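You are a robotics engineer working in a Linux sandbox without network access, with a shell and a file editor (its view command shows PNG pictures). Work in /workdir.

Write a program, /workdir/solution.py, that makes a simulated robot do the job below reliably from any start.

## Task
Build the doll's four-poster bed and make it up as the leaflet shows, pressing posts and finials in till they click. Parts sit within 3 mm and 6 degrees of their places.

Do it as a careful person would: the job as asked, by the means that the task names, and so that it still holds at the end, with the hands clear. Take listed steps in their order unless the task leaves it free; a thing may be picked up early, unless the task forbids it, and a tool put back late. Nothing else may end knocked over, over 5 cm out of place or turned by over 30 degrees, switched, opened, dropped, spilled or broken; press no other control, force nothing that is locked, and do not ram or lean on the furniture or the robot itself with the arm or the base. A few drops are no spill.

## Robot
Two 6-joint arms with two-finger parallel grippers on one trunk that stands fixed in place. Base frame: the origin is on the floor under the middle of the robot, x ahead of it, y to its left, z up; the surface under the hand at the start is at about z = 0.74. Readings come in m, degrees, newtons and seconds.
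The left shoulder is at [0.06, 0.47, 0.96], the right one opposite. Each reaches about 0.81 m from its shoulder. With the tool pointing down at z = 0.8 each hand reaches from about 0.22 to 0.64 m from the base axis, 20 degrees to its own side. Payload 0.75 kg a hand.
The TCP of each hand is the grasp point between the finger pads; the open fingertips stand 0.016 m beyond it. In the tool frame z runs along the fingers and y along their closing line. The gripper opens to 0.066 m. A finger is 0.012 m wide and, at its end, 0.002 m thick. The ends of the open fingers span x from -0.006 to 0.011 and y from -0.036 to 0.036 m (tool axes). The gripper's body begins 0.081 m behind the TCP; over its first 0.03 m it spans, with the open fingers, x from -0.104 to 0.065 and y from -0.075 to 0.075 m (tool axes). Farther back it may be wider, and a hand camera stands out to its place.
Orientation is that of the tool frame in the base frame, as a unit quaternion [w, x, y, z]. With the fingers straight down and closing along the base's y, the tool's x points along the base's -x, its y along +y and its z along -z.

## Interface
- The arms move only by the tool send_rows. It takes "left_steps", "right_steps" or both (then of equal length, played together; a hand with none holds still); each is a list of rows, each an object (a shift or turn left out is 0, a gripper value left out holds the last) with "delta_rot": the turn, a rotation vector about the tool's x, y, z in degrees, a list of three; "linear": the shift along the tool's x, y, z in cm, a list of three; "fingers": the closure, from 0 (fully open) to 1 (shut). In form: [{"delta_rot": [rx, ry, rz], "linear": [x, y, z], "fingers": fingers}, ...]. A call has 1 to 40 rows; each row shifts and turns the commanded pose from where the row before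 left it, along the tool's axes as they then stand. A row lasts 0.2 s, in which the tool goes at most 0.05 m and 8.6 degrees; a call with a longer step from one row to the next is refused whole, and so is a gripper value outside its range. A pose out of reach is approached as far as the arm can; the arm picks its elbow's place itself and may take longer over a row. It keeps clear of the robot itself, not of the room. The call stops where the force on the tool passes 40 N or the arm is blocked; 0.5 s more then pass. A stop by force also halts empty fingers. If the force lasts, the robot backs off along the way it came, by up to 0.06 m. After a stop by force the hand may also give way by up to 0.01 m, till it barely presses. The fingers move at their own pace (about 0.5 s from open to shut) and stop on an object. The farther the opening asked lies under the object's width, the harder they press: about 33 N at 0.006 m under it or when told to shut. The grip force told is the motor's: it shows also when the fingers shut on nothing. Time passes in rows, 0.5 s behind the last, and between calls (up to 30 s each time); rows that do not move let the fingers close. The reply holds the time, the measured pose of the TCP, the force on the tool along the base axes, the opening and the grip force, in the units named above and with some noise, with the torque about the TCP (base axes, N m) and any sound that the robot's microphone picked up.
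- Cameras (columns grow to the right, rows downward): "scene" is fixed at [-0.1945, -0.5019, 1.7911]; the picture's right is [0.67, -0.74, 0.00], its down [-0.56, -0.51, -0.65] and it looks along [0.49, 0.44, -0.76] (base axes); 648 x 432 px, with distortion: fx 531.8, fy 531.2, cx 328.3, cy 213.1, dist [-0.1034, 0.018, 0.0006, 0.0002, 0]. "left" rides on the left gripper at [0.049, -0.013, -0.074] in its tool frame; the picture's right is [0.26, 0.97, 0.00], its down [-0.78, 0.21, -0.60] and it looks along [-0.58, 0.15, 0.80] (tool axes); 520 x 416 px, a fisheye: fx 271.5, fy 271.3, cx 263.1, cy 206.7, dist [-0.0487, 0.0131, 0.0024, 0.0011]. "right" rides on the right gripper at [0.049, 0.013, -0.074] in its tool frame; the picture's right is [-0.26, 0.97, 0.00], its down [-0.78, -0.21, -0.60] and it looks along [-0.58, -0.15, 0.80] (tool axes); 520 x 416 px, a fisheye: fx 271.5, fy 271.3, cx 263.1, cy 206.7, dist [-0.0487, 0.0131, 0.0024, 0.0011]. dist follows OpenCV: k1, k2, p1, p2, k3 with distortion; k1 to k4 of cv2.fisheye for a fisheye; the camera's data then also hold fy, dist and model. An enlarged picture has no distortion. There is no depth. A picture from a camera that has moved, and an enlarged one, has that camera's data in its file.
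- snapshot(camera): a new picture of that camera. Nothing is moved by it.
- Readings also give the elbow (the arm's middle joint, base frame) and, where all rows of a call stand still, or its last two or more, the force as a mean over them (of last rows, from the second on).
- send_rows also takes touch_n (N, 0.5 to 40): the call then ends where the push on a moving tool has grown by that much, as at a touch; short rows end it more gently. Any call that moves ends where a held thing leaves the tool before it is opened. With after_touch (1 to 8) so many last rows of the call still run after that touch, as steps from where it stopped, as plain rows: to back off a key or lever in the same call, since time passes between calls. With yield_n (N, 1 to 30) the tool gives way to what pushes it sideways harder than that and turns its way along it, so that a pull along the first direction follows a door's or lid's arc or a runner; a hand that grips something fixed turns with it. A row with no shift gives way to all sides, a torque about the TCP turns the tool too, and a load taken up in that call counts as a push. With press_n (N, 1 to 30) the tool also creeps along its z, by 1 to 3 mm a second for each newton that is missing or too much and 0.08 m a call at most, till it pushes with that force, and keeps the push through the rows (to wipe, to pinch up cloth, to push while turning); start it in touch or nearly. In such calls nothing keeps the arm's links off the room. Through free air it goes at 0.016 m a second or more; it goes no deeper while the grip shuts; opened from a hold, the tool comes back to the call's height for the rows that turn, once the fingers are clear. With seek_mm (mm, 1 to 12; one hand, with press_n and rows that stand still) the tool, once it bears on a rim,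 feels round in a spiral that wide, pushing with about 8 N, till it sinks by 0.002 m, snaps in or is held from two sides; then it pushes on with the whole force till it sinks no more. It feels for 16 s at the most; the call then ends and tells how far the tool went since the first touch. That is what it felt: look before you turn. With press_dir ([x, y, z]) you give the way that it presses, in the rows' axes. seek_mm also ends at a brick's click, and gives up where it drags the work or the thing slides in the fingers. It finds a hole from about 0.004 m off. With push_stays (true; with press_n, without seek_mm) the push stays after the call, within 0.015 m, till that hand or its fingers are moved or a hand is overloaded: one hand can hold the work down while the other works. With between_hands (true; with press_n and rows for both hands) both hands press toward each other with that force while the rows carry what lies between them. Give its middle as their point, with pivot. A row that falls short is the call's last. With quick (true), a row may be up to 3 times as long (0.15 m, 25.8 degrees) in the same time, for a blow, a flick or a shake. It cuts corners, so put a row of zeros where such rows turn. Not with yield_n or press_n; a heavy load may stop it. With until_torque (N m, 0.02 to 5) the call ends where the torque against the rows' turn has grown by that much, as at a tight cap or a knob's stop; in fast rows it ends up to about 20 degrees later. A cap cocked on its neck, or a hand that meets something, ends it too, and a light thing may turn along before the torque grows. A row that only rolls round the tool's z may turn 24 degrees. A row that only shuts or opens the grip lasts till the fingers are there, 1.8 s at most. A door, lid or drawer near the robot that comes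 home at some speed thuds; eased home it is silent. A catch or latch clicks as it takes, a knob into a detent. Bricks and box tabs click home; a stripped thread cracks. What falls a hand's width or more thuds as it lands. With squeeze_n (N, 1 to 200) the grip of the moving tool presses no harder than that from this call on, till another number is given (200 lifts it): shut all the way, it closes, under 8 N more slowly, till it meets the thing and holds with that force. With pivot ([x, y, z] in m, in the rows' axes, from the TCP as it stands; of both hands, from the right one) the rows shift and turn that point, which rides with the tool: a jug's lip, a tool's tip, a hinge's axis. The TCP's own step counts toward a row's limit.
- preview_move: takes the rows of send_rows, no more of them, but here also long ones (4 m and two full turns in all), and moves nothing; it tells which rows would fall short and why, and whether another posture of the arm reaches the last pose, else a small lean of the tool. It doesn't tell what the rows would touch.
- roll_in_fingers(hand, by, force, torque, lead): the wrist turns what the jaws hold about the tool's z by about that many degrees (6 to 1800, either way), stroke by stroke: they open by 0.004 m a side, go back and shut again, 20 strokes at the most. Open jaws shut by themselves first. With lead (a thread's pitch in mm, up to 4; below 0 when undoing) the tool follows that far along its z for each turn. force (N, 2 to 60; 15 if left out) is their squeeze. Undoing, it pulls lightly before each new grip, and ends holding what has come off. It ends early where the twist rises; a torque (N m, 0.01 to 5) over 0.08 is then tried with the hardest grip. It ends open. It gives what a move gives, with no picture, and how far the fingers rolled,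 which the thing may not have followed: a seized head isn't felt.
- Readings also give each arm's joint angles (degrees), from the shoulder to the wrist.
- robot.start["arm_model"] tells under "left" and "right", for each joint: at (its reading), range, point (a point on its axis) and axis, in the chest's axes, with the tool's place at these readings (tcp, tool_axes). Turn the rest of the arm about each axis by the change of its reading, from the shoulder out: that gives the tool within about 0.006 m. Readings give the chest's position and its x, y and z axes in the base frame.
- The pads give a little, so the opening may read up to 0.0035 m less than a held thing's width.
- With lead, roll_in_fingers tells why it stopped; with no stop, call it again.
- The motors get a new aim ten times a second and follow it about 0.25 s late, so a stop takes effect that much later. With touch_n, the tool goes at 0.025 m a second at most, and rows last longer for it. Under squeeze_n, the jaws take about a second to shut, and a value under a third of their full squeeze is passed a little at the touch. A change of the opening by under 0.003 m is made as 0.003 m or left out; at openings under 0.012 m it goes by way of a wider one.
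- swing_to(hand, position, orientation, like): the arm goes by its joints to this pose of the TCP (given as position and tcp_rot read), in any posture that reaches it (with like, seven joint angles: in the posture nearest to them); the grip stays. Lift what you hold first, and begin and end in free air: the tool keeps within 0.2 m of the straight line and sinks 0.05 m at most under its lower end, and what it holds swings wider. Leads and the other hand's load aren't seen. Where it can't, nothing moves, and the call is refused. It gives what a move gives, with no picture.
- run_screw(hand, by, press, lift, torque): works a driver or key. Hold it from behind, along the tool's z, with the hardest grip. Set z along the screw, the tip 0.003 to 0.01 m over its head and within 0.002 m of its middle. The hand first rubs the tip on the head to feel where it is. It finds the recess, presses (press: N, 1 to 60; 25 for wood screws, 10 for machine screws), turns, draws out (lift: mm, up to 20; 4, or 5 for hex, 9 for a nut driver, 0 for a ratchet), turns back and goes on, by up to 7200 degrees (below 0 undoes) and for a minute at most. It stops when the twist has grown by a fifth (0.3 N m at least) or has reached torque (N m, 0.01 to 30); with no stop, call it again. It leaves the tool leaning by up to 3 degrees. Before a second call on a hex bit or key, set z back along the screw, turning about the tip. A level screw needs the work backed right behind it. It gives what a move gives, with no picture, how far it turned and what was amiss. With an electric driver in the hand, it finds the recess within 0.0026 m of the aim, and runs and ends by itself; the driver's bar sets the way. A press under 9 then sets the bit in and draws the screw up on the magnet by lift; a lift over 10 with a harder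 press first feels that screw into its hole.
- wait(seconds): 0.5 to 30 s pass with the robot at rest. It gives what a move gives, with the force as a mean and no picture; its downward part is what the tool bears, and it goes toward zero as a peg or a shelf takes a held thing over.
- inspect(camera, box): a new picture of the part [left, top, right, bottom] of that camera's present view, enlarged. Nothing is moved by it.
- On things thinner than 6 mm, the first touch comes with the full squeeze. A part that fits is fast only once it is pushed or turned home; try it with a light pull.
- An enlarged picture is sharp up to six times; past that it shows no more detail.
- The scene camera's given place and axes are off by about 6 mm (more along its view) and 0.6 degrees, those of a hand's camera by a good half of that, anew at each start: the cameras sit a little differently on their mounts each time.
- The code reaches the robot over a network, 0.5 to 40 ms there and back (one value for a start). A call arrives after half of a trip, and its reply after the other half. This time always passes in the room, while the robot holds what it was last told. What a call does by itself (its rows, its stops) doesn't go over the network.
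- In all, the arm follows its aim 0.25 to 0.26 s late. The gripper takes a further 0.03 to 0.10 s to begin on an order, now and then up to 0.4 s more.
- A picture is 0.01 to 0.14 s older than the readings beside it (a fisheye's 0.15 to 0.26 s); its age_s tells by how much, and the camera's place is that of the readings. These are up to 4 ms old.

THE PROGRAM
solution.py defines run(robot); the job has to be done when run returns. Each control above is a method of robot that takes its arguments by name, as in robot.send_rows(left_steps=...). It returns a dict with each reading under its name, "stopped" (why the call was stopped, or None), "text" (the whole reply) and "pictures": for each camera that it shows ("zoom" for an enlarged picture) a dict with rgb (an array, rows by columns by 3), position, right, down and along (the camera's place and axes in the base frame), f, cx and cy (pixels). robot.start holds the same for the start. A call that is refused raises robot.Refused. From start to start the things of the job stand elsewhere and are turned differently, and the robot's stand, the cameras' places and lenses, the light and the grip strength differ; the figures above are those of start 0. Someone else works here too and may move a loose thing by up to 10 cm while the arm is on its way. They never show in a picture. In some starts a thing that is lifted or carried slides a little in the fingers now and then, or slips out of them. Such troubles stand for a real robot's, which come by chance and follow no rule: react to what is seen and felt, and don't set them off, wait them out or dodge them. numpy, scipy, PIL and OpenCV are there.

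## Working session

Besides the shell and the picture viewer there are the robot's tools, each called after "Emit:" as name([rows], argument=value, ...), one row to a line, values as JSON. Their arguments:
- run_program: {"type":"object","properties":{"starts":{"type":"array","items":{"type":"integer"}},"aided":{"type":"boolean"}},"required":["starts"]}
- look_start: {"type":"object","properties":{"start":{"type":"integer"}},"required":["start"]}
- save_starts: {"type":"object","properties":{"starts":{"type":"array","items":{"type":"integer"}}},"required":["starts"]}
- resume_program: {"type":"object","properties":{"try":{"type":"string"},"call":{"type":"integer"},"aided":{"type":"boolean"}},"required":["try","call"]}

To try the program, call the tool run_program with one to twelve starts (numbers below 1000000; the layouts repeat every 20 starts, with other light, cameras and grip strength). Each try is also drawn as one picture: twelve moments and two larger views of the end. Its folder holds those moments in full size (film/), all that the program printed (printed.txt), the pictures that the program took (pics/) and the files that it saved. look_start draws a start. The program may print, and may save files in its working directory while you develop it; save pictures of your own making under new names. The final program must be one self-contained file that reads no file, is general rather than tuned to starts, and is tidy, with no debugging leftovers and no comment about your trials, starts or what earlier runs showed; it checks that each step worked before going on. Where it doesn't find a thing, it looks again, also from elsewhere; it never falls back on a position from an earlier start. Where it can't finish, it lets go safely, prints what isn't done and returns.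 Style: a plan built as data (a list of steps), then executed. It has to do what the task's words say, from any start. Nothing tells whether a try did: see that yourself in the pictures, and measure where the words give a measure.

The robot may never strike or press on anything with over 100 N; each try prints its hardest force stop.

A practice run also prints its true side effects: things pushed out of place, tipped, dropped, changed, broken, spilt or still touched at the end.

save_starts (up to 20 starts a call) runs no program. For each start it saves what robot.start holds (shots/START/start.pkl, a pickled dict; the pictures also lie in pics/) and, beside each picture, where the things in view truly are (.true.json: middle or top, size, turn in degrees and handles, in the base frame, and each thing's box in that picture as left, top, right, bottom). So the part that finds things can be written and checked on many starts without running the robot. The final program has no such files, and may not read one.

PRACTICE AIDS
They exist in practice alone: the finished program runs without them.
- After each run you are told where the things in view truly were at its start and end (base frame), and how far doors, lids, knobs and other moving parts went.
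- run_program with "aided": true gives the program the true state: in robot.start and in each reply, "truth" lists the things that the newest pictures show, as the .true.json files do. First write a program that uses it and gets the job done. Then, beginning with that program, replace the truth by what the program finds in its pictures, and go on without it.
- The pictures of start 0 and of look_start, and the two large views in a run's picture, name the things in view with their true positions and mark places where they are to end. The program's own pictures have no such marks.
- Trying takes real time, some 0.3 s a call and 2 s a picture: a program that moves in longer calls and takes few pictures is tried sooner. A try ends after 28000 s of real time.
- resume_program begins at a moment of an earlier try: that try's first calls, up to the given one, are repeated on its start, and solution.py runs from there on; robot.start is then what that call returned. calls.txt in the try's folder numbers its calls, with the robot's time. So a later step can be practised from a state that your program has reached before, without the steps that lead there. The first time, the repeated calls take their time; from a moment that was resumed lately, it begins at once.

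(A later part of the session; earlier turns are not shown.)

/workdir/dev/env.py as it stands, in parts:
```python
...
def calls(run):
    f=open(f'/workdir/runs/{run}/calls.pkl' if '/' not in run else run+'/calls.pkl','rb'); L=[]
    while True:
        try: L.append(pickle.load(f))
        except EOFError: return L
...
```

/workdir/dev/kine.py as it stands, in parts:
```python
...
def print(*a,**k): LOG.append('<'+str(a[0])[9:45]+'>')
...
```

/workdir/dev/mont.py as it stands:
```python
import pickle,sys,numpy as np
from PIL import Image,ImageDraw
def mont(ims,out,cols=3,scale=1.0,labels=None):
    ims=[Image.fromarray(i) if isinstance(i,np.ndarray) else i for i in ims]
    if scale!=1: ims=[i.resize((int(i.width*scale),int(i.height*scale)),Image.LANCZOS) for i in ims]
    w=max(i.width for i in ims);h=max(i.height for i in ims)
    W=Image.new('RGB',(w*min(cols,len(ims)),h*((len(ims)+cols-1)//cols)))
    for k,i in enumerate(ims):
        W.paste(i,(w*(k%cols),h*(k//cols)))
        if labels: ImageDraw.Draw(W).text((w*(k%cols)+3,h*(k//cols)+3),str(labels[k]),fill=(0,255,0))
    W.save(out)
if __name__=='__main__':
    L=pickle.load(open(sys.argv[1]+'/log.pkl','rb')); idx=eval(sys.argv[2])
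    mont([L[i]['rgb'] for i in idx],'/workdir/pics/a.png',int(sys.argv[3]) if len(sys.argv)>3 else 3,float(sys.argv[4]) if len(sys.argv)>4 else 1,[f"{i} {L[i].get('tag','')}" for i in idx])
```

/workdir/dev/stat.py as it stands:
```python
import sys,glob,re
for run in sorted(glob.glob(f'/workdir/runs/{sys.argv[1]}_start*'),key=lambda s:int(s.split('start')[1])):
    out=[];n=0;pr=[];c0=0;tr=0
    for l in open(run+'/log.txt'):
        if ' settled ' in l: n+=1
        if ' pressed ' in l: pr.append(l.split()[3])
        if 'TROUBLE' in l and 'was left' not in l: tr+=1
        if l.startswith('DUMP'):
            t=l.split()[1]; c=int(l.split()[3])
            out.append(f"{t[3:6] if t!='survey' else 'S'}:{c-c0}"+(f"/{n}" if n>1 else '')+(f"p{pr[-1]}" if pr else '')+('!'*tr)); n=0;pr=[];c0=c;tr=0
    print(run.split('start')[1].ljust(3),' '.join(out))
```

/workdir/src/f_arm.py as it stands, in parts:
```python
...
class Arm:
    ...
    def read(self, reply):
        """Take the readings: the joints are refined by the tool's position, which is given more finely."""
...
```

Emit:
run_program(starts=[61,62,63,65,66,69,70,71,72,77,78,79], aided=true)

```text
start 61: the program ran to its end; ended at 1564 s after 881 calls; force stops 0; side effects: none; picture: runs/032_start61/film.png
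truly, at the start (base frame, m): linen trundle middle [0.334, 0.065, 0.758], turned 4.0 degrees; headboard middle [0.34, 0.205, 0.777], turned -90.0 degrees; footboard middle [0.34, -0.165, 0.766], turned -90.0 degrees; striped mattress middle [0.449, 0.213, 0.758], turned -5.0 degrees; patchwork quilt middle [0.573, 0.326, 0.753], turned -23.0 degrees; bed pillow middle [0.283, 0.302, 0.753], turned -65.0 degrees; canopy frame middle [0.44, -0.21, 0.757], turned -90.0 degrees; bed post middle [0.545, -0.145, 0.808], turned -90.0 degrees; bed post middle [0.545, -0.203, 0.808], turned -90.0 degrees; bed post middle [0.545, -0.261, 0.808], turned -90.0 degrees; bed post middle [0.545, -0.319, 0.808], turned -90.0 degrees; brass finial middle [0.56, 0.161, 0.755], turned 71.0 degrees; brass finial middle [0.278, 0.154, 0.746], turned 175.0 degrees; brass finial middle [0.367, -0.296, 0.755], turned 178.0 degrees; brass finial middle [0.363, -0.258, 0.755], turned -26.0 degrees; grey project board middle [0.45, 0.02, 0.751], turned -90.0 degrees
truly, at the end (base frame, m): linen trundle middle [0.514, 0.02, 0.776], turned -90.0 degrees; headboard middle [0.525, 0.088, 0.815], turned -180.0 degrees; footboard middle [0.526, -0.048, 0.804], turned 0.0 degrees; striped mattress middle [0.525, 0.02, 0.797], turned 90.0 degrees; patchwork quilt middle [0.525, 0.003, 0.81], turned -90.0 degrees; bed pillow middle [0.524, 0.065, 0.812], turned 89.0 degrees; canopy frame middle [0.525, 0.021, 0.906], turned -90.0 degrees; bed post middle [0.561, -0.048, 0.847], turned -58.0 degrees; bed post middle [0.561, 0.088, 0.847], turned -17.0 degrees; bed post middle [0.489, -0.048, 0.847], turned 73.0 degrees; bed post middle [0.489, 0.088, 0.847], turned 14.0 degrees; brass finial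 middle [0.489, 0.089, 0.92], turned 79.0 degrees; brass finial middle [0.489, -0.047, 0.92], turned 22.0 degrees; brass finial middle [0.561, -0.048, 0.92], turned -111.0 degrees; brass finial middle [0.561, 0.088, 0.92], turned -129.0 degrees
ALL DONE

start 62: the program ran to its end; ended at 1616 s after 950 calls; force stops 0; side effects: none; picture: runs/032_start62/film.png
truly, at the start (base frame, m): linen trundle middle [0.346, -0.042, 0.758], turned -153.0 degrees; headboard middle [0.34, 0.155, 0.777], turned -90.0 degrees; footboard middle [0.34, -0.215, 0.766], turned -90.0 degrees; striped mattress middle [0.393, 0.203, 0.758], turned 88.0 degrees; patchwork quilt middle [0.519, 0.359, 0.753], turned 87.0 degrees; bed pillow middle [0.393, 0.303, 0.755], turned -170.0 degrees; canopy frame middle [0.44, -0.26, 0.757], turned -90.0 degrees; bed post middle [0.545, -0.195, 0.808], turned -90.0 degrees; bed post middle [0.545, -0.253, 0.808], turned -90.0 degrees; bed post middle [0.545, -0.311, 0.808], turned -90.0 degrees; bed post middle [0.545, -0.369, 0.808], turned -90.0 degrees; brass finial middle [0.275, 0.18, 0.746], turned -173.0 degrees; brass finial middle [0.566, 0.153, 0.755], turned -105.0 degrees; brass finial middle [0.518, -0.261, 0.755], turned 60.0 degrees; brass finial middle [0.357, -0.385, 0.755], turned 127.0 degrees; grey project board middle [0.45, -0.03, 0.751], turned -90.0 degrees
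truly, at the end (base frame, m): linen trundle middle [0.513, -0.029, 0.776], turned -90.0 degrees; headboard middle [0.526, 0.041, 0.815], turned -180.0 degrees; footboard middle [0.526, -0.097, 0.804], turned 0.0 degrees; striped mattress middle [0.524, -0.027, 0.797], turned 90.0 degrees; patchwork quilt middle [0.525, -0.045, 0.81], turned 90.0 degrees; bed pillow middle [0.525, 0.015, 0.812], turned 89.0 degrees; canopy frame middle [0.525, -0.029, 0.906], turned 91.0 degrees; bed post middle [0.562, -0.097, 0.847], turned -59.0 degrees; bed post middle [0.561, 0.039, 0.847], turned 12.0 degrees; bed post middle [0.49, -0.097, 0.847], turned 73.0 degrees; bed post middle [0.489, 0.039, 0.847], turned -179.0 degrees; brass finial middle [0.56, 0.039, 0.92], turned 6.0 degrees; brass finial middle [0.49, -0.097, 0.92], turned 173.0 degrees; brass finial middle [0.562, -0.097, 0.92], turned -128.0 degrees; brass finial middle [0.488, 0.039, 0.92], turned 161.0 degrees
Trouble: the mattress does not sit right.
Trouble: the mattress does not sit right.
Trouble: the pillow has slid in the fingers.
ALL DONE

start 63: the program ran to its end; ended at 1556 s after 930 calls; force stops 0; side effects: none; picture: runs/032_start63/film.png
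truly, at the start (base frame, m): linen trundle middle [0.314, 0.056, 0.758], turned 178.0 degrees; headboard middle [0.34, 0.205, 0.777], turned -90.0 degrees; footboard middle [0.34, -0.165, 0.766], turned -90.0 degrees; striped mattress middle [0.478, 0.33, 0.758], turned -101.0 degrees; patchwork quilt middle [0.445, 0.195, 0.753], turned 163.0 degrees; bed pillow middle [0.598, 0.309, 0.755], turned 115.0 degrees; canopy frame middle [0.44, -0.21, 0.757], turned -90.0 degrees; bed post middle [0.545, -0.145, 0.808], turned -90.0 degrees; bed post middle [0.545, -0.203, 0.808], turned -90.0 degrees; bed post middle [0.545, -0.261, 0.808], turned -90.0 degrees; bed post middle [0.545, -0.319, 0.808], turned -90.0 degrees; brass finial middle [0.344, 0.385, 0.755], turned -108.0 degrees; brass finial middle [0.399, 0.014, 0.755], turned 131.0 degrees; brass finial middle [0.512, -0.303, 0.755], turned 75.0 degrees; brass finial middle [0.379, -0.347, 0.755], turned 100.0 degrees; grey project board middle [0.45, 0.02, 0.751], turned -90.0 degrees
truly, at the end (base frame, m): linen trundle middle [0.512, 0.019, 0.776], turned -90.0 degrees; headboard middle [0.526, 0.089, 0.815], turned -180.0 degrees; footboard middle [0.525, -0.049, 0.804], turned 0.0 degrees; striped mattress middle [0.527, 0.019, 0.797], turned -90.0 degrees; patchwork quilt middle [0.525, 0.003, 0.81], turned 90.0 degrees; bed pillow middle [0.526, 0.064, 0.812], turned 89.0 degrees; canopy frame middle [0.526, 0.019, 0.906], turned -90.0 degrees; bed post middle [0.562, -0.049, 0.847], turned -58.0 degrees; bed post middle [0.562, 0.087, 0.847], turned -36.0 degrees; bed post middle [0.49, -0.049, 0.847], turned -47.0 degrees; bed post middle [0.49, 0.087, 0.847], turned 10.0 degrees; brass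 finial middle [0.561, -0.049, 0.92], turned 131.0 degrees; brass finial middle [0.562, 0.087, 0.92], turned 92.0 degrees; brass finial middle [0.49, 0.087, 0.92], turned 159.0 degrees; brass finial middle [0.489, -0.049, 0.92], turned -110.0 degrees
ALL DONE

start 65: the program ran to its end; ended at 1687 s after 1009 calls; force stops 0; side effects: none; picture: runs/032_start65/film.png
truly, at the start (base frame, m): linen trundle middle [0.378, 0.057, 0.758], turned -21.0 degrees; headboard middle [0.39, 0.155, 0.777], turned -90.0 degrees; footboard middle [0.39, -0.215, 0.766], turned -90.0 degrees; striped mattress middle [0.631, 0.305, 0.758], turned -35.0 degrees; patchwork quilt middle [0.51, 0.219, 0.753], turned 68.0 degrees; bed pillow middle [0.383, 0.342, 0.755], turned 175.0 degrees; canopy frame middle [0.517, -0.351, 0.757], turned 83.0 degrees; bed post middle [0.595, -0.195, 0.808], turned -90.0 degrees; bed post middle [0.595, -0.253, 0.808], turned -90.0 degrees; bed post middle [0.595, -0.311, 0.808], turned -90.0 degrees; bed post middle [0.595, -0.369, 0.808], turned -90.0 degrees; brass finial middle [0.349, 0.169, 0.755], turned 42.0 degrees; brass finial middle [0.497, 0.336, 0.755], turned -59.0 degrees; brass finial middle [0.458, -0.217, 0.755], turned -96.0 degrees; brass finial middle [0.434, -0.387, 0.755], turned -16.0 degrees; grey project board middle [0.5, -0.03, 0.751], turned -90.0 degrees
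truly, at the end (base frame, m): linen trundle middle [0.564, -0.03, 0.776], turned -90.0 degrees; headboard middle [0.576, 0.038, 0.815], turned 0.0 degrees; footboard middle [0.576, -0.098, 0.804], turned 0.0 degrees; striped mattress middle [0.576, -0.029, 0.797], turned -90.0 degrees; patchwork quilt middle [0.576, -0.046, 0.81], turned 90.0 degrees; bed pillow middle [0.576, 0.014, 0.812], turned -90.0 degrees; canopy frame middle [0.575, -0.031, 0.906], turned 90.0 degrees; bed post middle [0.611, -0.098, 0.847], turned -61.0 degrees; bed post middle [0.611, 0.038, 0.847], turned 34.0 degrees; bed post middle [0.539, -0.098, 0.847], turned -46.0 degrees; bed post middle [0.539, 0.038, 0.847], turned -162.0 degrees; brass finial middle [0.539, 0.037, 0.92], turned 78.0 degrees; brass finial middle [0.611, 0.037, 0.92], turned 116.0 degrees; brass finial middle [0.611, -0.099, 0.92], turned -70.0 degrees; brass finial middle [0.539, -0.099, 0.92], turned -163.0 degrees
Trouble: the mattress does not sit right.
Trouble: something is in the right hand's way.
ALL DONE

start 66: the program ran to its end; ended at 2887 s after 1269 calls; force stops 1, the hardest at 44 N; side effects: none; picture: runs/032_start66/film.png
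truly, at the start (base frame, m): linen trundle middle [0.376, 0.11, 0.758], turned -94.0 degrees; headboard middle [0.39, 0.205, 0.777], turned -90.0 degrees; footboard middle [0.39, -0.165, 0.766], turned -90.0 degrees; striped mattress middle [0.47, 0.225, 0.758], turned -90.0 degrees; patchwork quilt middle [0.623, 0.2, 0.753], turned 77.0 degrees; bed pillow middle [0.506, 0.389, 0.755], turned 66.0 degrees; canopy frame middle [0.508, -0.222, 0.757], turned -70.0 degrees; bed post middle [0.595, -0.145, 0.808], turned -90.0 degrees; bed post middle [0.595, -0.203, 0.808], turned -90.0 degrees; bed post middle [0.595, -0.261, 0.808], turned -90.0 degrees; bed post middle [0.595, -0.319, 0.808], turned -90.0 degrees; brass finial middle [0.622, 0.35, 0.755], turned 12.0 degrees; brass finial middle [0.601, 0.398, 0.755], turned 120.0 degrees; brass finial middle [0.391, 0.002, 0.755], turned 140.0 degrees; brass finial middle [0.626, -0.319, 0.755], turned -99.0 degrees; grey project board middle [0.5, 0.02, 0.751], turned -90.0 degrees
truly, at the end (base frame, m): linen trundle middle [0.533, -0.106, 0.758], turned -180.0 degrees; headboard middle [0.596, -0.266, 0.828], turned 92.0 degrees; footboard middle [0.459, -0.267, 0.821], turned 80.0 degrees; striped mattress middle [0.529, -0.269, 0.805], turned 2.0 degrees; patchwork quilt middle [0.512, -0.113, 0.764], turned 0.0 degrees; bed pillow middle [0.572, -0.046, 0.755], turned 79.0 degrees; canopy frame middle [0.395, -0.244, 0.771], turned 95.0 degrees; bed post middle [0.46, -0.306, 0.849], turned -108.0 degrees; bed post middle [0.596, -0.302, 0.859], turned 163.0 degrees; bed post middle [0.458, -0.234, 0.849], turned -45.0 degrees; bed post middle [0.594, -0.23, 0.859], turned 152.0 degrees; brass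 finial middle [0.622, 0.352, 0.755], turned 102.0 degrees; brass finial middle [0.602, 0.398, 0.755], turned 30.0 degrees; brass finial middle [0.394, 0.005, 0.755], turned 51.0 degrees; brass finial middle [0.63, -0.32, 0.755], turned -9.0 degrees; bed frame middle [0.532, -0.247, 0.782], turned -178.0 degrees
Trouble: the mattress does not sit right.
Trouble: no grip brings the mattress to its place.
Trouble: the pillow does not sit right.
Trouble: something is in the right hand's way.
Trouble: the right arm stopped: stopped in row 5 (right hand): the force on the tool passed its limit at 44 N (the readings are from after the stop); the commanded pose is now the measured one.
Trouble: the canopy does not show in the fingers.
Trouble: the canopy has slipped out of the fingers.
Trouble: the canopy is nowhere to be seen.
Trouble: the canopy is nowhere to be seen.
Trouble: the canopy is nowhere to be seen.
Trouble: the canopy is nowhere to be seen.
Trouble: the canopy is nowhere to be seen.
Trouble: the canopy is nowhere to be seen.
FAILED 11 canopy

start 69: the program ran to its end; ended at 1693 s after 965 calls; force stops 0; side effects: none; picture: runs/032_start69/film.png
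truly, at the start (base frame, m): linen trundle middle [0.338, 0.075, 0.758], turned -100.0 degrees; headboard middle [0.34, 0.205, 0.777], turned -90.0 degrees; footboard middle [0.34, -0.165, 0.766], turned -90.0 degrees; striped mattress middle [0.407, 0.234, 0.758], turned -109.0 degrees; patchwork quilt middle [0.493, 0.394, 0.753], turned 123.0 degrees; bed pillow middle [0.38, 0.375, 0.755], turned -106.0 degrees; canopy frame middle [0.435, -0.32, 0.757], turned 53.0 degrees; bed post middle [0.545, -0.145, 0.808], turned -90.0 degrees; bed post middle [0.545, -0.203, 0.808], turned -90.0 degrees; bed post middle [0.545, -0.261, 0.808], turned -90.0 degrees; bed post middle [0.545, -0.319, 0.808], turned -90.0 degrees; brass finial middle [0.574, 0.297, 0.755], turned 11.0 degrees; brass finial middle [0.558, 0.386, 0.755], turned 18.0 degrees; brass finial middle [0.581, -0.315, 0.755], turned -178.0 degrees; brass finial middle [0.314, -0.171, 0.755], turned 131.0 degrees; grey project board middle [0.45, 0.02, 0.751], turned -90.0 degrees
truly, at the end (base frame, m): linen trundle middle [0.513, 0.02, 0.776], turned -90.0 degrees; headboard middle [0.526, 0.088, 0.815], turned -180.0 degrees; footboard middle [0.525, -0.048, 0.804], turned 0.0 degrees; striped mattress middle [0.524, 0.021, 0.797], turned 90.0 degrees; patchwork quilt middle [0.525, 0.004, 0.81], turned 89.0 degrees; bed pillow middle [0.524, 0.065, 0.812], turned -90.0 degrees; canopy frame middle [0.525, 0.02, 0.906], turned -90.0 degrees; bed post middle [0.561, -0.048, 0.847], turned -63.0 degrees; bed post middle [0.561, 0.088, 0.847], turned -30.0 degrees; bed post middle [0.489, -0.048, 0.847], turned -46.0 degrees; bed post middle [0.489, 0.088, 0.847], turned 15.0 degrees; brass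 finial middle [0.561, 0.088, 0.92], turned 94.0 degrees; brass finial middle [0.489, -0.048, 0.92], turned 154.0 degrees; brass finial middle [0.489, 0.088, 0.92], turned 160.0 degrees; brass finial middle [0.561, -0.048, 0.92], turned -162.0 degrees
Trouble: the trundle is not where it was.
ALL DONE

start 70: the program ran to its end; ended at 1711 s after 940 calls; force stops 0; side effects: none; picture: runs/032_start70/film.png
truly, at the start (base frame, m): linen trundle middle [0.406, -0.102, 0.758], turned 180.0 degrees; headboard middle [0.39, 0.155, 0.777], turned -90.0 degrees; footboard middle [0.39, -0.215, 0.766], turned -90.0 degrees; striped mattress middle [0.395, 0.014, 0.758], turned 30.0 degrees; patchwork quilt middle [0.457, 0.26, 0.753], turned 92.0 degrees; bed pillow middle [0.333, 0.18, 0.753], turned 112.0 degrees; canopy frame middle [0.463, -0.352, 0.757], turned -85.0 degrees; bed post middle [0.595, -0.195, 0.808], turned -90.0 degrees; bed post middle [0.595, -0.253, 0.808], turned -90.0 degrees; bed post middle [0.595, -0.311, 0.808], turned -90.0 degrees; bed post middle [0.595, -0.369, 0.808], turned -90.0 degrees; brass finial middle [0.352, 0.223, 0.755], turned 31.0 degrees; brass finial middle [0.394, 0.094, 0.755], turned -45.0 degrees; brass finial middle [0.328, -0.433, 0.746], turned 85.0 degrees; grey project board middle [0.5, -0.03, 0.751], turned -90.0 degrees; bed frame middle [0.554, -0.03, 0.774], turned -90.0 degrees
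truly, at the end (base frame, m): linen trundle middle [0.564, -0.03, 0.776], turned -90.0 degrees; headboard middle [0.576, 0.04, 0.815], turned 0.0 degrees; footboard middle [0.576, -0.098, 0.804], turned 0.0 degrees; striped mattress middle [0.576, -0.029, 0.797], turned 90.0 degrees; patchwork quilt middle [0.575, -0.046, 0.81], turned 90.0 degrees; bed pillow middle [0.575, 0.014, 0.812], turned -90.0 degrees; canopy frame middle [0.575, -0.03, 0.906], turned -90.0 degrees; bed post middle [0.611, -0.098, 0.847], turned -3.0 degrees; bed post middle [0.611, 0.038, 0.847], turned -30.0 degrees; bed post middle [0.539, -0.098, 0.847], turned 44.0 degrees; bed post middle [0.539, 0.038, 0.847], turned -136.0 degrees; brass finial middle [0.539, -0.097, 0.92], turned 136.0 degrees; brass finial middle [0.539, 0.039, 0.92], turned 141.0 degrees; brass finial middle [0.611, 0.038, 0.92], turned 46.0 degrees; brass finial middle [0.611, -0.098, 0.92], turned -108.0 degrees
Trouble: the finial is not where it was.
ALL DONE

start 71: the program ran to its end; ended at 1807 s after 971 calls; force stops 0; side effects: none; picture: runs/032_start71/film.png
truly, at the start (base frame, m): linen trundle middle [0.399, 0.031, 0.758], turned -58.0 degrees; headboard middle [0.39, 0.255, 0.777], turned -90.0 degrees; footboard middle [0.39, -0.115, 0.766], turned -90.0 degrees; striped mattress middle [0.453, 0.31, 0.758], turned 109.0 degrees; patchwork quilt middle [0.6, 0.239, 0.753], turned -14.0 degrees; bed pillow middle [0.402, 0.19, 0.755], turned -15.0 degrees; canopy frame middle [0.49, -0.16, 0.757], turned -90.0 degrees; bed post middle [0.595, -0.095, 0.808], turned -90.0 degrees; bed post middle [0.595, -0.153, 0.808], turned -90.0 degrees; bed post middle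 [0.595, -0.211, 0.808], turned -90.0 degrees; bed post middle [0.595, -0.269, 0.808], turned -90.0 degrees; brass finial middle [0.589, 0.426, 0.755], turned -74.0 degrees; brass finial middle [0.406, 0.454, 0.755], turned 58.0 degrees; brass finial middle [0.644, -0.131, 0.755], turned -124.0 degrees; brass finial middle [0.557, -0.313, 0.755], turned -29.0 degrees; grey project board middle [0.5, 0.07, 0.751], turned -90.0 degrees
truly, at the end (base frame, m): linen trundle middle [0.563, 0.071, 0.776], turned -90.0 degrees; headboard middle [0.574, 0.139, 0.815], turned 180.0 degrees; footboard middle [0.574, 0.002, 0.804], turned 0.0 degrees; striped mattress middle [0.574, 0.07, 0.797], turned -90.0 degrees; patchwork quilt middle [0.574, 0.055, 0.81], turned 89.0 degrees; bed pillow middle [0.574, 0.114, 0.812], turned 90.0 degrees; canopy frame middle [0.574, 0.07, 0.906], turned -90.0 degrees; bed post middle [0.61, 0.002, 0.847], turned -61.0 degrees; bed post middle [0.61, 0.138, 0.847], turned -96.0 degrees; bed post middle [0.538, 0.003, 0.847], turned 14.0 degrees; bed post middle [0.538, 0.139, 0.847], turned 1.0 degrees; brass finial middle [0.538, 0.002, 0.92], turned 179.0 degrees; brass finial middle [0.538, 0.138, 0.92], turned -178.0 degrees; brass finial middle [0.61, 0.138, 0.92], turned 137.0 degrees; brass finial middle [0.61, 0.002, 0.92], turned -69.0 degrees
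Trouble: the mattress does not sit right.
Trouble: no grip brings the mattress to its place.
Trouble: the quilt is not where it was.
ALL DONE

start 72: the program ran to its end; ended at 2020 s after 1023 calls; force stops 0; side effects: none; picture: runs/032_start72/film.png
truly, at the start (base frame, m): linen trundle middle [0.321, -0.018, 0.758], turned -105.0 degrees; headboard middle [0.34, 0.205, 0.777], turned -90.0 degrees; footboard middle [0.34, -0.165, 0.766], turned -90.0 degrees; striped mattress middle [0.407, 0.278, 0.758], turned -74.0 degrees; patchwork quilt middle [0.545, 0.34, 0.753], turned 9.0 degrees; bed pillow middle [0.377, 0.382, 0.755], turned -24.0 degrees; canopy frame middle [0.455, -0.269, 0.757], turned -99.0 degrees; bed post middle [0.545, -0.145, 0.808], turned -90.0 degrees; bed post middle [0.545, -0.203, 0.808], turned -90.0 degrees; bed post middle [0.545, -0.261, 0.808], turned -90.0 degrees; bed post middle [0.545, -0.319, 0.808], turned -90.0 degrees; brass finial middle [0.533, 0.404, 0.755], turned 54.0 degrees; brass finial middle [0.293, 0.183, 0.755], turned -70.0 degrees; brass finial middle [0.596, -0.375, 0.75], turned -64.0 degrees; brass finial middle [0.456, -0.163, 0.755], turned 3.0 degrees; grey project board middle [0.45, 0.02, 0.751], turned -90.0 degrees
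truly, at the end (base frame, m): linen trundle middle [0.513, 0.02, 0.776], turned -90.0 degrees; headboard middle [0.524, 0.088, 0.815], turned 180.0 degrees; footboard middle [0.525, -0.048, 0.804], turned 0.0 degrees; striped mattress middle [0.525, 0.021, 0.797], turned 90.0 degrees; patchwork quilt middle [0.525, 0.004, 0.81], turned 90.0 degrees; bed pillow middle [0.525, 0.065, 0.812], turned 90.0 degrees; canopy frame middle [0.525, 0.02, 0.906], turned -90.0 degrees; bed post middle [0.561, -0.048, 0.847], turned -59.0 degrees; bed post middle [0.561, 0.088, 0.847], turned 82.0 degrees; bed post middle [0.489, -0.048, 0.847], turned 76.0 degrees; bed post middle [0.489, 0.088, 0.847], turned -166.0 degrees; brass finial middle [0.561, 0.088, 0.92], turned 79.0 degrees; brass finial middle [0.489, -0.048, 0.92], turned 162.0 degrees; brass finial middle [0.489, 0.088, 0.92], turned 62.0 degrees; brass finial middle [0.561, -0.048, 0.92], turned -138.0 degrees
Trouble: the post did not click.
Trouble: the post is nowhere to be seen.
Trouble: the finial is not where it was.
ALL DONE

start 77: the program ran to its end; ended at 1581 s after 916 calls; force stops 0; side effects: none; picture: runs/032_start77/film.png
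truly, at the start (base frame, m): linen trundle middle [0.325, 0.098, 0.758], turned -148.0 degrees; headboard middle [0.34, 0.205, 0.777], turned -90.0 degrees; footboard middle [0.34, -0.165, 0.766], turned -90.0 degrees; striped mattress middle [0.409, 0.407, 0.758], turned -75.0 degrees; patchwork quilt middle [0.437, 0.241, 0.753], turned 70.0 degrees; bed pillow middle [0.489, 0.339, 0.755], turned -141.0 degrees; canopy frame middle [0.447, -0.268, 0.757], turned 88.0 degrees; bed post middle [0.545, -0.145, 0.808], turned -90.0 degrees; bed post middle [0.545, -0.203, 0.808], turned -90.0 degrees; bed post middle [0.545, -0.261, 0.808], turned -90.0 degrees; bed post middle [0.545, -0.319, 0.808], turned -90.0 degrees; brass finial middle [0.277, 0.303, 0.746], turned -176.0 degrees; brass finial middle [0.557, 0.332, 0.755], turned 138.0 degrees; brass finial middle [0.572, -0.151, 0.755], turned 162.0 degrees; brass finial middle [0.324, -0.063, 0.755], turned -75.0 degrees; grey project board middle [0.45, 0.02, 0.751], turned -90.0 degrees
truly, at the end (base frame, m): linen trundle middle [0.514, 0.02, 0.776], turned -90.0 degrees; headboard middle [0.525, 0.089, 0.815], turned -180.0 degrees; footboard middle [0.527, -0.048, 0.804], turned 0.0 degrees; striped mattress middle [0.527, 0.018, 0.797], turned 91.0 degrees; patchwork quilt middle [0.525, 0.004, 0.81], turned -89.0 degrees; bed pillow middle [0.526, 0.064, 0.812], turned -90.0 degrees; canopy frame middle [0.526, 0.02, 0.906], turned 91.0 degrees; bed post middle [0.562, -0.048, 0.847], turned -60.0 degrees; bed post middle [0.561, 0.088, 0.847], turned -32.0 degrees; bed post middle [0.49, -0.048, 0.847], turned -45.0 degrees; bed post middle [0.489, 0.088, 0.847], turned 14.0 degrees; brass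 finial middle [0.491, -0.049, 0.92], turned -68.0 degrees; brass finial middle [0.563, -0.048, 0.92], turned 144.0 degrees; brass finial middle [0.489, 0.087, 0.92], turned 147.0 degrees; brass finial middle [0.561, 0.088, 0.92], turned 125.0 degrees
Trouble: the mattress does not sit right.
Trouble: the quilt has slid in the fingers.
ALL DONE

start 78: the program ran to its end; ended at 780 s after 403 calls; force stops 0; side effects: none; picture: runs/032_start78/film.png
truly, at the start (base frame, m): linen trundle middle [0.414, -0.104, 0.758], turned -116.0 degrees; headboard middle [0.44, 0.155, 0.777], turned -90.0 degrees; footboard middle [0.44, -0.215, 0.766], turned -90.0 degrees; striped mattress middle [0.567, 0.15, 0.758], turned 25.0 degrees; patchwork quilt middle [0.489, 0.352, 0.753], turned -117.0 degrees; bed pillow middle [0.461, 0.222, 0.755], turned -79.0 degrees; canopy frame middle [0.553, -0.234, 0.757], turned -104.0 degrees; bed post middle [0.645, -0.195, 0.808], turned -90.0 degrees; bed post middle [0.645, -0.253, 0.808], turned -90.0 degrees; bed post middle [0.645, -0.311, 0.808], turned -90.0 degrees; bed post middle [0.645, -0.369, 0.808], turned -90.0 degrees; brass finial middle [0.398, 0.1, 0.755], turned 52.0 degrees; brass finial middle [0.463, 0.126, 0.755], turned 10.0 degrees; brass finial middle [0.38, -0.424, 0.746], turned 176.0 degrees; brass finial middle [0.428, -0.401, 0.755], turned 92.0 degrees; grey project board middle [0.55, -0.03, 0.751], turned -90.0 degrees
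truly, at the end (base frame, m): linen trundle middle [0.614, -0.03, 0.776], turned -90.0 degrees; headboard middle [0.625, 0.038, 0.815], turned 0.0 degrees; footboard middle [0.625, -0.097, 0.804], turned 180.0 degrees; striped mattress middle [0.468, -0.07, 0.758], turned -88.0 degrees; patchwork quilt middle [0.489, 0.352, 0.753], turned -117.0 degrees; bed pillow middle [0.461, 0.222, 0.755], turned -79.0 degrees; canopy frame middle [0.553, -0.234, 0.757], turned -104.0 degrees; bed post middle [0.645, -0.195, 0.808], turned -90.0 degrees; bed post middle [0.645, -0.253, 0.808], turned -90.0 degrees; bed post middle [0.645, -0.311, 0.808], turned -90.0 degrees; bed post middle [0.645, -0.369, 0.808], turned -90.0 degrees; brass finial middle [0.398, 0.1, 0.755], turned 52.0 degrees; brass finial middle [0.463, 0.126, 0.755], turned 10.0 degrees; brass finial middle [0.38, -0.424, 0.746], turned 176.0 degrees; brass finial middle [0.428, -0.401, 0.755], turned 92.0 degrees
Trouble: something is in the right hand's way.
Trouble: the mattress is not in the fingers.
Trouble: the mattress is not where it was.
Trouble: the mattress is not where it was.
Trouble: the mattress is not where it was.
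Trouble: the mattress is not where it was.
Trouble: the mattress is not where it was.
Trouble: the mattress is not in the fingers.
Trouble: the mattress is not in the fingers.
Trouble: the mattress is not where it was.
FAILED 4 mattress

start 79: the program ran to its end; ended at 1791 s after 982 calls; force stops 0; side effects: none; picture: runs/032_start79/film.png
truly, at the start (base frame, m): linen trundle middle [0.356, 0.047, 0.758], turned -74.0 degrees; headboard middle [0.39, 0.155, 0.777], turned -90.0 degrees; footboard middle [0.39, -0.215, 0.766], turned -90.0 degrees; striped mattress middle [0.444, 0.213, 0.758], turned 87.0 degrees; patchwork quilt middle [0.591, 0.123, 0.753], turned 6.0 degrees; bed pillow middle [0.452, 0.348, 0.755], turned 28.0 degrees; canopy frame middle [0.46, -0.388, 0.756], turned -72.0 degrees; bed post middle [0.595, -0.195, 0.808], turned -90.0 degrees; bed post middle [0.595, -0.253, 0.808], turned -90.0 degrees; bed post middle [0.595, -0.311, 0.808], turned -90.0 degrees; bed post middle [0.595, -0.369, 0.808], turned -90.0 degrees; brass finial middle [0.634, 0.309, 0.755], turned -127.0 degrees; brass finial middle [0.411, -0.071, 0.755], turned 35.0 degrees; brass finial middle [0.426, -0.107, 0.755], turned -8.0 degrees; brass finial middle [0.358, -0.284, 0.755], turned 53.0 degrees; grey project board middle [0.5, -0.03, 0.751], turned -90.0 degrees
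truly, at the end (base frame, m): linen trundle middle [0.563, -0.031, 0.776], turned -91.0 degrees; headboard middle [0.576, 0.037, 0.815], turned -1.0 degrees; footboard middle [0.573, -0.099, 0.804], turned -1.0 degrees; striped mattress middle [0.575, -0.032, 0.797], turned -91.0 degrees; patchwork quilt middle [0.574, -0.047, 0.81], turned -91.0 degrees; bed pillow middle [0.575, 0.013, 0.812], turned -91.0 degrees; canopy frame middle [0.574, -0.031, 0.906], turned -92.0 degrees; bed post middle [0.609, -0.1, 0.847], turned -57.0 degrees; bed post middle [0.612, 0.036, 0.847], turned -11.0 degrees; bed post middle [0.537, -0.098, 0.847], turned -47.0 degrees; bed post middle [0.54, 0.038, 0.847], turned -167.0 degrees; brass finial middle [0.536, -0.098, 0.92], turned 172.0 degrees; brass finial middle [0.612, 0.036, 0.92], turned 157.0 degrees; brass finial middle [0.608, -0.1, 0.92], turned -70.0 degrees; brass finial middle [0.54, 0.038, 0.92], turned 173.0 degrees
Trouble: the mattress does not sit right.
ALL DONE
```

```bash
cd /workdir; ls runs | tail -12; python3 dev/stat.py 032; cat dev/tr.sh; grep -n "canopy\|TROUBLE\|brought\|settled\|stopped" runs/032_start66/log.txt | awk -F: '$1>0' | sed -n '/plan.*\|canopy/,$p' | grep -A60 "examined.*canopy" | cut -c1-230 | head -70
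```

```text
032_start61
032_start62
032_start63
032_start65
032_start66
032_start69
032_start70
032_start71
032_start72
032_start77
032_start78
032_start79
61  S:36 tru:43 hea:51 foo:75/3 mat:40 pil:61 qui:41 pos:56p18 pos:58p24 pos:58p13 pos:58p18 can:44 fin:57p13 fin:65p13 fin:78p8 fin:57p13
62  S:36 tru:43 hea:96/4 foo:61 mat:64!! pil:46! qui:39 pos:70/2p13 pos:116/5p13 pos:50p13 pos:62/2p24 can:43 fin:49p13 fin:56p13 fin:57p13 fin:60/2p8
63  S:36 tru:43 hea:70/2 foo:65 mat:46 pil:38 qui:57 pos:99/3p24 pos:62p13 pos:66p18 pos:58p13 can:52 fin:65p13 fin:54p13 fin:59p13 fin:58p8
65  S:36 tru:45 hea:65/2 foo:49 mat:77! pil:68 qui:47 pos:51p13 pos:136/2p18! pos:57/2p18 pos:108/3p24 can:49 fin:58p18 fin:53p13 fin:51p18 fin:57p13
66  S:36 tru:47 hea:52 foo:48 mat:59!! pil:108/2! qui:59 pos:97/4p13 pos:77p18 pos:82/3p24 pos:88/2p30
69  S:36 tru:63! hea:60 foo:58/2 mat:43 pil:44 qui:38 pos:57p13 pos:59p18 pos:54p24 pos:58p18 can:90/5 fin:83p18 fin:49p13 fin:59p18 fin:111p13
70  S:36 tru:43 hea:53 foo:84/3 mat:46 pil:71 qui:44 pos:62p18 pos:59p13 pos:57p13 pos:60p13 can:47 fin:59p13 fin:100p13! fin:62p13 fin:55p18
71  S:36 tru:44 hea:48 foo:61/2 mat:59!! pil:41 qui:56! pos:55p18 pos:79/2p13 pos:71/3p13 pos:93/2p18 can:77 fin:55p13 fin:80p8 fin:61/2p13 fin:53p13
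72  S:36 tru:47 hea:52 foo:54 mat:41 pil:40 qui:39 pos:58p24 pos:213p24!! pos:63p8 pos:65p13 can:52 fin:56p18 fin:56p18 fin:53p13 fin:96p18!
77  S:36 tru:45 hea:49 foo:53 mat:54! pil:41 qui:49! pos:59p18 pos:95/3p24 pos:65p24 pos:57p13 can:47 fin:59/2p13 fin:62p13 fin:67/3p13 fin:76p13
78  S:36 tru:46 hea:54 foo:61/2
79  S:36 tru:45 hea:53 foo:51 mat:138/2! pil:71 qui:64 pos:75/3p24 pos:59p18 pos:58p18 pos:55p24 can:52 fin:56p13 fin:53p8 fin:57p13 fin:57p13
#!/bin/bash
# tr.sh RUN pattern before after
grep -n -B${3:-6} -A${4:-2} "TROUBLE.*$2" /workdir/runs/$1/log.txt | sed 's/ bed@.*//; s/^[0-9]*[-:]//' | cut -c1-200
250:[759 1307] examined 0.61 canopy@[   8.2 -242.2    8.7] yaw19.7 tilt0.1 (true [   8 -242    8] 20 0)
252:[763 1317] seen 0.54 canopy@[   7.9 -242.1    8.8] yaw19.7 tilt0.1 (true [   8 -242    8] 20 0)
253:[766 1320] seen 0.34 canopy@[   8.  -242.     8.8] yaw19.8 tilt0.1 (true [   8 -242    8] 20 0)
255:[771 1325] in hand 0.60 canopy@[   6.4 -242.6   34.9] yaw19.6 tilt0.4 (true [   7 -243   35] 20 0) bed@[54.4 -0.1 25. ] yaw-0.1 tilt0.0 (true [55  0 25] 0 0)
256:[778 1346] in hand 0.61 canopy@[ 74.    2.8 181.8] yaw-0.0 tilt0.6 (true [ 74   2 182] 0 1) bed@[54.3  0.1 25. ] yaw-0.1 tilt0.0 (true [55  0 25] 0 0)
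257:[779 1351] brought [ 2.2 -0.3  4.6] [ 0.33 -0.4  -0.13] [ 3.6  2.6 -0.3]
258:[788 1358] align 0.49 [ 2.5 -1.1 14.6] [0.58 0.14 0.45] changed [ 2.9 -0.4  4.8] [ 0.41 -0.23 -0.34] canopy@[ 77.4  -1.2 182.1] yaw0.3 tilt0.6 (true [ 79   2 181] 0 1) bed@[53.9  0.1 25. ] yaw-0.1 tilt0.0 (true [54  0 25] 0 0)
259:[797 1368] align 0.39 [ -2.1  -1.5 -12. ] [-0.15  1.91 -0.17] changed [0.5 2.1 4. ] [ 1.3  -1.26 -0.21] canopy@[ 72.9  -1.7 155.4] yaw-0.3 tilt1.9 (true [ 73  -2 157] 0 0) bed@[53.8 -0.2 25. ] yaw-0.1 tilt0.0 (true [53 -1 25] 
260:[806 1378] align 0.25 [ -2.8  -1.7 -10.9] [-1.39  0.92  0.54] changed [-0.9 -0.7 -7.6] [-1.19  0.04  0.31] canopy@[ 72.   -2.  156.5] yaw0.4 tilt1.7 (true [ 74  -1 157] -1 0) bed@[53.6 -0.5 25. ] yaw-0.1 tilt0.0 (true [53 -1 2
261:[815 1387] align 0.33 [ -3.4  -1.5 -10.5] [-0.9   1.21  0.48] changed [0.7 1.2 1.5] [ 0.43 -0.52 -0.05] canopy@[ 71.2  -2.  156.9] yaw0.4 tilt1.5 (true [ 72  -2 157] 0 0) bed@[53.5 -0.6 25. ] yaw-0.1 tilt0.0 (true [52 -2 25] 0
262:[818 1393] TROUBLE something is in the right hand's way
263:[822 1401] in hand 42.6mm canopy@[   3.5 -281.4   30.8] yaw0.6 tilt14.1 (true [   2 -300   69] -1 49) bed@[53.5 -0.6 25. ] yaw-0.1 tilt0.0 (true [  10 -244   35] 248 1)
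264:  [823 1407.3] stops so far: 1, the hardest at 44 N | stopped in row 5 (right hand): the force on the tool passed its limit at 44 N (the readings are from after the stop); the commanded pose is now the measured one
266:[824 1408] TROUBLE the right arm stopped: stopped in row 5 (right hand): the force on the tool passed its limit at 44 N (the readings are from after the stop); the commanded pose is now the measured one
270:[830 1419] in hand 43.2mm canopy@[ 70.8  -1.1 158. ] yaw-0.6 tilt3.8 (true [ 70 -14 191] 0 46) bed@[54.2 -0.8 25. ] yaw-0.2 tilt0.0
271:[830 1419] TROUBLE the canopy does not show in the fingers
275:[833 1443] TROUBLE the canopy has slipped out of the fingers
282:[844 1466] examined 0.32 canopy@[-104.  -263.1   18.7] yaw4.8 tilt10.4 (true [-105 -264   22] 185 168)
318:[908 1691] TROUBLE the canopy is nowhere to be seen
323:[917 1711] examined 0.21 canopy@[-106.2 -262.5   13. ] yaw4.9 tilt4.8 (true [-105 -264   22] 185 168)
358:[980 1933] TROUBLE the canopy is nowhere to be seen
363:[989 1955] examined 0.22 canopy@[-106.2 -262.1   13.3] yaw4.9 tilt5.1 (true [-105 -264   22] 185 168)
398:[1052 2177] TROUBLE the canopy is nowhere to be seen
403:[1061 2197] examined 0.18 canopy@[-106.  -262.3   13.6] yaw5.5 tilt3.8 (true [-105 -264   22] 185 168)
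438:[1124 2422] TROUBLE the canopy is nowhere to be seen
443:[1133 2443] examined 0.17 canopy@[-106.2 -263.    12.7] yaw5.1 tilt3.5 (true [-105 -264   22] 185 168)
478:[1196 2654] TROUBLE the canopy is nowhere to be seen
483:[1205 2677] examined 0.18 canopy@[-106.2 -262.3   13.7] yaw5.4 tilt3.8 (true [-105 -264   22] 185 168)
518:[1268 2882] TROUBLE the canopy is nowhere to be seen
```

```bash
cd /workdir; export OMP_NUM_THREADS=1; sed -n 251p runs/032_start66/log.txt; cat > /tmp/t.py <<'EOF'
exec(open('/workdir/dev/env.py').read())
np.set_printoptions(precision=1,suppress=True)
L=calls('032_start66')
for k in range(771,825):
    n,a,r=L[k]
    if n=='send_rows' and 'right_steps' in a:
        rows=a['right_steps']; d=np.sum([x.get('linear',[0,0,0]) for x in rows],0)*10; w=np.sum([x.get('delta_rot',[0,0,0]) for x in rows],0)
        print(k,len(rows),d,w,'|',np.array(r['right_position'])*1e3,np.delete(r['right_joint angles'],2),np.array(r['right_ft_force']),r['text'].split('\n')[-1][:80] if 'reach' in r['text'] else '')
    else: print(k,n)
EOF
python3 /tmp/t.py
```

```text
[759 1307] plan right 2.29 True 40 40
771 inspect
772 send_rows
773 19 [266.2 121.3  35.9] [-11.9  -1.   15.8] | [539.8  -6.7 936.7] [ 34.9  62.6  18.5  32.7  77.4 119.4] [ 0.2 -1.   0. ] 
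774 send_rows
775 inspect
776 wait
777 inspect
778 inspect
779 5 [ 0.2  5.5 -9.4] [-1.   1.1 -0.5] | [542.9  -9.7 925.7] [ 34.4  61.7  22.5  33.7  75.  117.5] [ 3.6  2.6 -0.3] 
780 2 [-6.6 -1.6 10.6] [ 1.1 -0.6  0.4] | [543.6  -9.4 929.8] [ 34.4  62.5  20.2  33.5  76.1 118. ] [-1.6 -1.1  0.9] 
781 2 [-1.5 -0.4  1.2] [ 0.4 -0.2  0.1] | [542.3 -10.  924.5] [ 34.4  63.4  19.2  33.5  77.  118.2] [-4.5 -3.1  0. ] 
782 2 [-0.8 -0.2  0.8] [ 0.2 -0.   0.1] | [542.3  -9.1 924.7] [ 34.4  64.7  16.6  33.5  78.1 118.9] [-3.2 -2.4  1.5] 
783 2 [ 0.5 -0.1  0.3] [0.1 0.  0.2] | [542.   -9.5 922.1] [ 34.4  66.   14.3  33.3  79.4 119.8] [-1.3 -1.   0.3] 
784 2 [-10.2  -3.    9.4] [ 1.4 -1.1  1. ] | [541.5  -9.1 917.5] [ 34.3  66.7  13.9  33.9  79.5 119.9] [1.5 0.8 7.1] 
785 2 [ 17.    2.5 -18.2] [-1.7  1.8 -1.5] | [541.2 -10.7 930.5] [ 34.2  65.5  13.9  33.6  80.1 119.8] [-2.  -2.1  0.5] 
786 wait
787 inspect
788 inspect
789 2 [-20.1  -9.1  24. ] [ 2.7 -2.8  1.6] | [541.7 -10.4 917.1] [ 34.3  67.1  13.1  33.5  80.1 120. ] [3.3 1.3 7.6] 
790 2 [-7.7 -1.3  4.3] [1.6 0.1 0.8] | [538.5 -11.5 909.5] [ 34.1  66.2  16.3  34.4  79.4 119.4] [4.9 4.  7.9] 
791 2 [ 27.5   4.  -24.4] [-4.3  1.6 -3.3] | [540.7 -10.  930.5] [ 34.5  65.   14.6  32.8  79.7 119.4] [-1.3 -1.8 -0.3] 
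792 2 [-25.2  -5.6  19.9] [ 3.1 -2.4  2.3] | [540.1 -10.9 920.6] [ 34.4  66.5  13.5  33.2  80.4 119.4] [ 1.3 -0.6  9.3] 
793 2 [-7.5 -2.2  7.1] [ 1.3 -0.4  0.9] | [536.6 -13.5 908.4] [ 34.3  67.8  13.   33.4  81.8 120.1] [ 0.1 -0.6  7.8] 
794 2 [-4.9 -4.5 10.6] [ 1.  -1.1  1.2] | [537.2 -12.4 905.7] [ 34.4  66.6  15.8  33.4  80.1 120.4] [ 4.3  2.6 12. ] 
795 wait
796 inspect
797 inspect
798 3 [ 32.   11.4 -38.4] [-5.2  4.  -3.3] | [540.1 -11.6 910.3] [ 34.4  64.1  20.1  33.4  77.1 118.2] [ 3.5  3.4 -1.4] 
799 2 [ 1.5 -3.3  2. ] [-0.2 -0.7  0. ] | [540.5 -10.9 915.6] [ 34.6  64.3  18.6  32.6  77.8 118.9] [ 1.8  0.8 -0.8] 
800 2 [-10.6   1.    8.2] [ 1.  -0.7  0.7] | [539.3 -11.  914.5] [ 34.6  65.4  16.4  32.5  79.1 119.6] [-1.9 -1.5 -0.7] 
801 2 [ 8.8  1.2 -9.1] [-1.   0.8 -0.6] | [540.1 -10.6 913.7] [ 34.6  65.4  16.6  32.4  78.7 119.7] [ 1.8  1.9 -0.8] 
802 2 [ 2.1 -0.2 -1.7] [-0.1  0.2 -0. ] | [540.8 -10.  926.2] [ 34.6  65.5  14.3  32.4  79.8 120.7] [ 0.6  0.5 -0.5] 
803 2 [-19.8  -5.5  19.1] [ 2.6 -2.1  1.8] | [538.6 -11.5 917.2] [ 34.5  66.9  13.2  32.8  81.  120.9] [-1.3 -1.5  7. ] 
804 wait
805 inspect
806 inspect
807 2 [-13.3  -1.7   9. ] [ 2.  -0.6  2.1] | [533.4 -14.8 889. ] [ 34.3  68.4  15.   33.5  81.3 121.2] [-0.9 -0.5  6.2] 
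808 2 [ 27.9   2.3 -27.5] [-3.3  2.7 -3.3] | [539.1 -11.6 911. ] [ 34.4  65.7  16.8  33.4  79.1 120. ] [ 3.4  4.8 -1.2] 
809 2 [ 3.4  0.9 -3.3] [-0.6  0.2 -0.6] | [542.4  -9.9 936.8] [ 34.4  65.3  13.1  33.1  80.2 120.4] [2.3 0.7 2.3] 
810 2 [-21.7  -9.   25.3] [ 3.2 -2.6  2.4] | [537.3 -12.3 905.3] [ 34.4  67.4  14.3  33.1  80.7 120.4] [ 2.  -0.1  5.3] 
811 2 [ 15.4   5.5 -20.7] [-2.4  1.9 -1.4] | [538.1 -12.2 910.5] [ 34.4  67.4  13.2  32.9  81.1 120.9] [-0.2 -1.2  0.5] 
812 2 [-16.9  -5.6  16. ] [ 2.5 -1.9  1.9] | [535.8 -13.9 907.9] [ 34.4  67.6  13.2  33.   82.  121.1] [2.  1.4 2.8] 
813 wait
814 inspect
815 inspect
816 2 [-9.9 -0.5  9.9] [ 0.9 -0.9  1.2] | [537.4 -13.  908.8] [ 34.3  66.6  15.2  33.3  80.5 121.2] [ 4.5  4.6 10.3] 
817 2 [ 6.9  2.1 -6.9] [-1.1  0.9 -1. ] | [537.9 -12.6 908.8] [ 34.3  66.2  16.1  33.4  79.8 120.9] [1.5 3.2 7.1] 
818 2 [ 2.5  0.9 -2.5] [-0.5  0.3 -0.5] | [537.1 -13.4 908.5] [ 34.3  66.9  14.6  33.2  80.9 120.5] [-0.9  1.3  2.9] 
819 3 [ 2.8 -0.6 -2.9] [-0.   0.3 -0.5] | [537.1 -13.6 908.6] [ 34.3  67.4  13.6  33.1  81.5 120.7] [0.1 0.6 4.1] 
820 20 [-296.7  -98.7  -58.6] [-1.1  1.6 -1.1] | [ 467.5 -289.2  791.1] [  7.   35.5 103.5  53.8  53.4  54.7] [-10.3  -7.5  25.5] 
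821 wait
822 inspect
823 8 [-12.   -7.   17.2] [-1.1  0.7 -0.5] | [ 467.9 -289.4  791.2] [  6.5  35.6 104.3  56.3  53.1  51.9] [-3.  -1.5  4. ] 
824 swing_to
```

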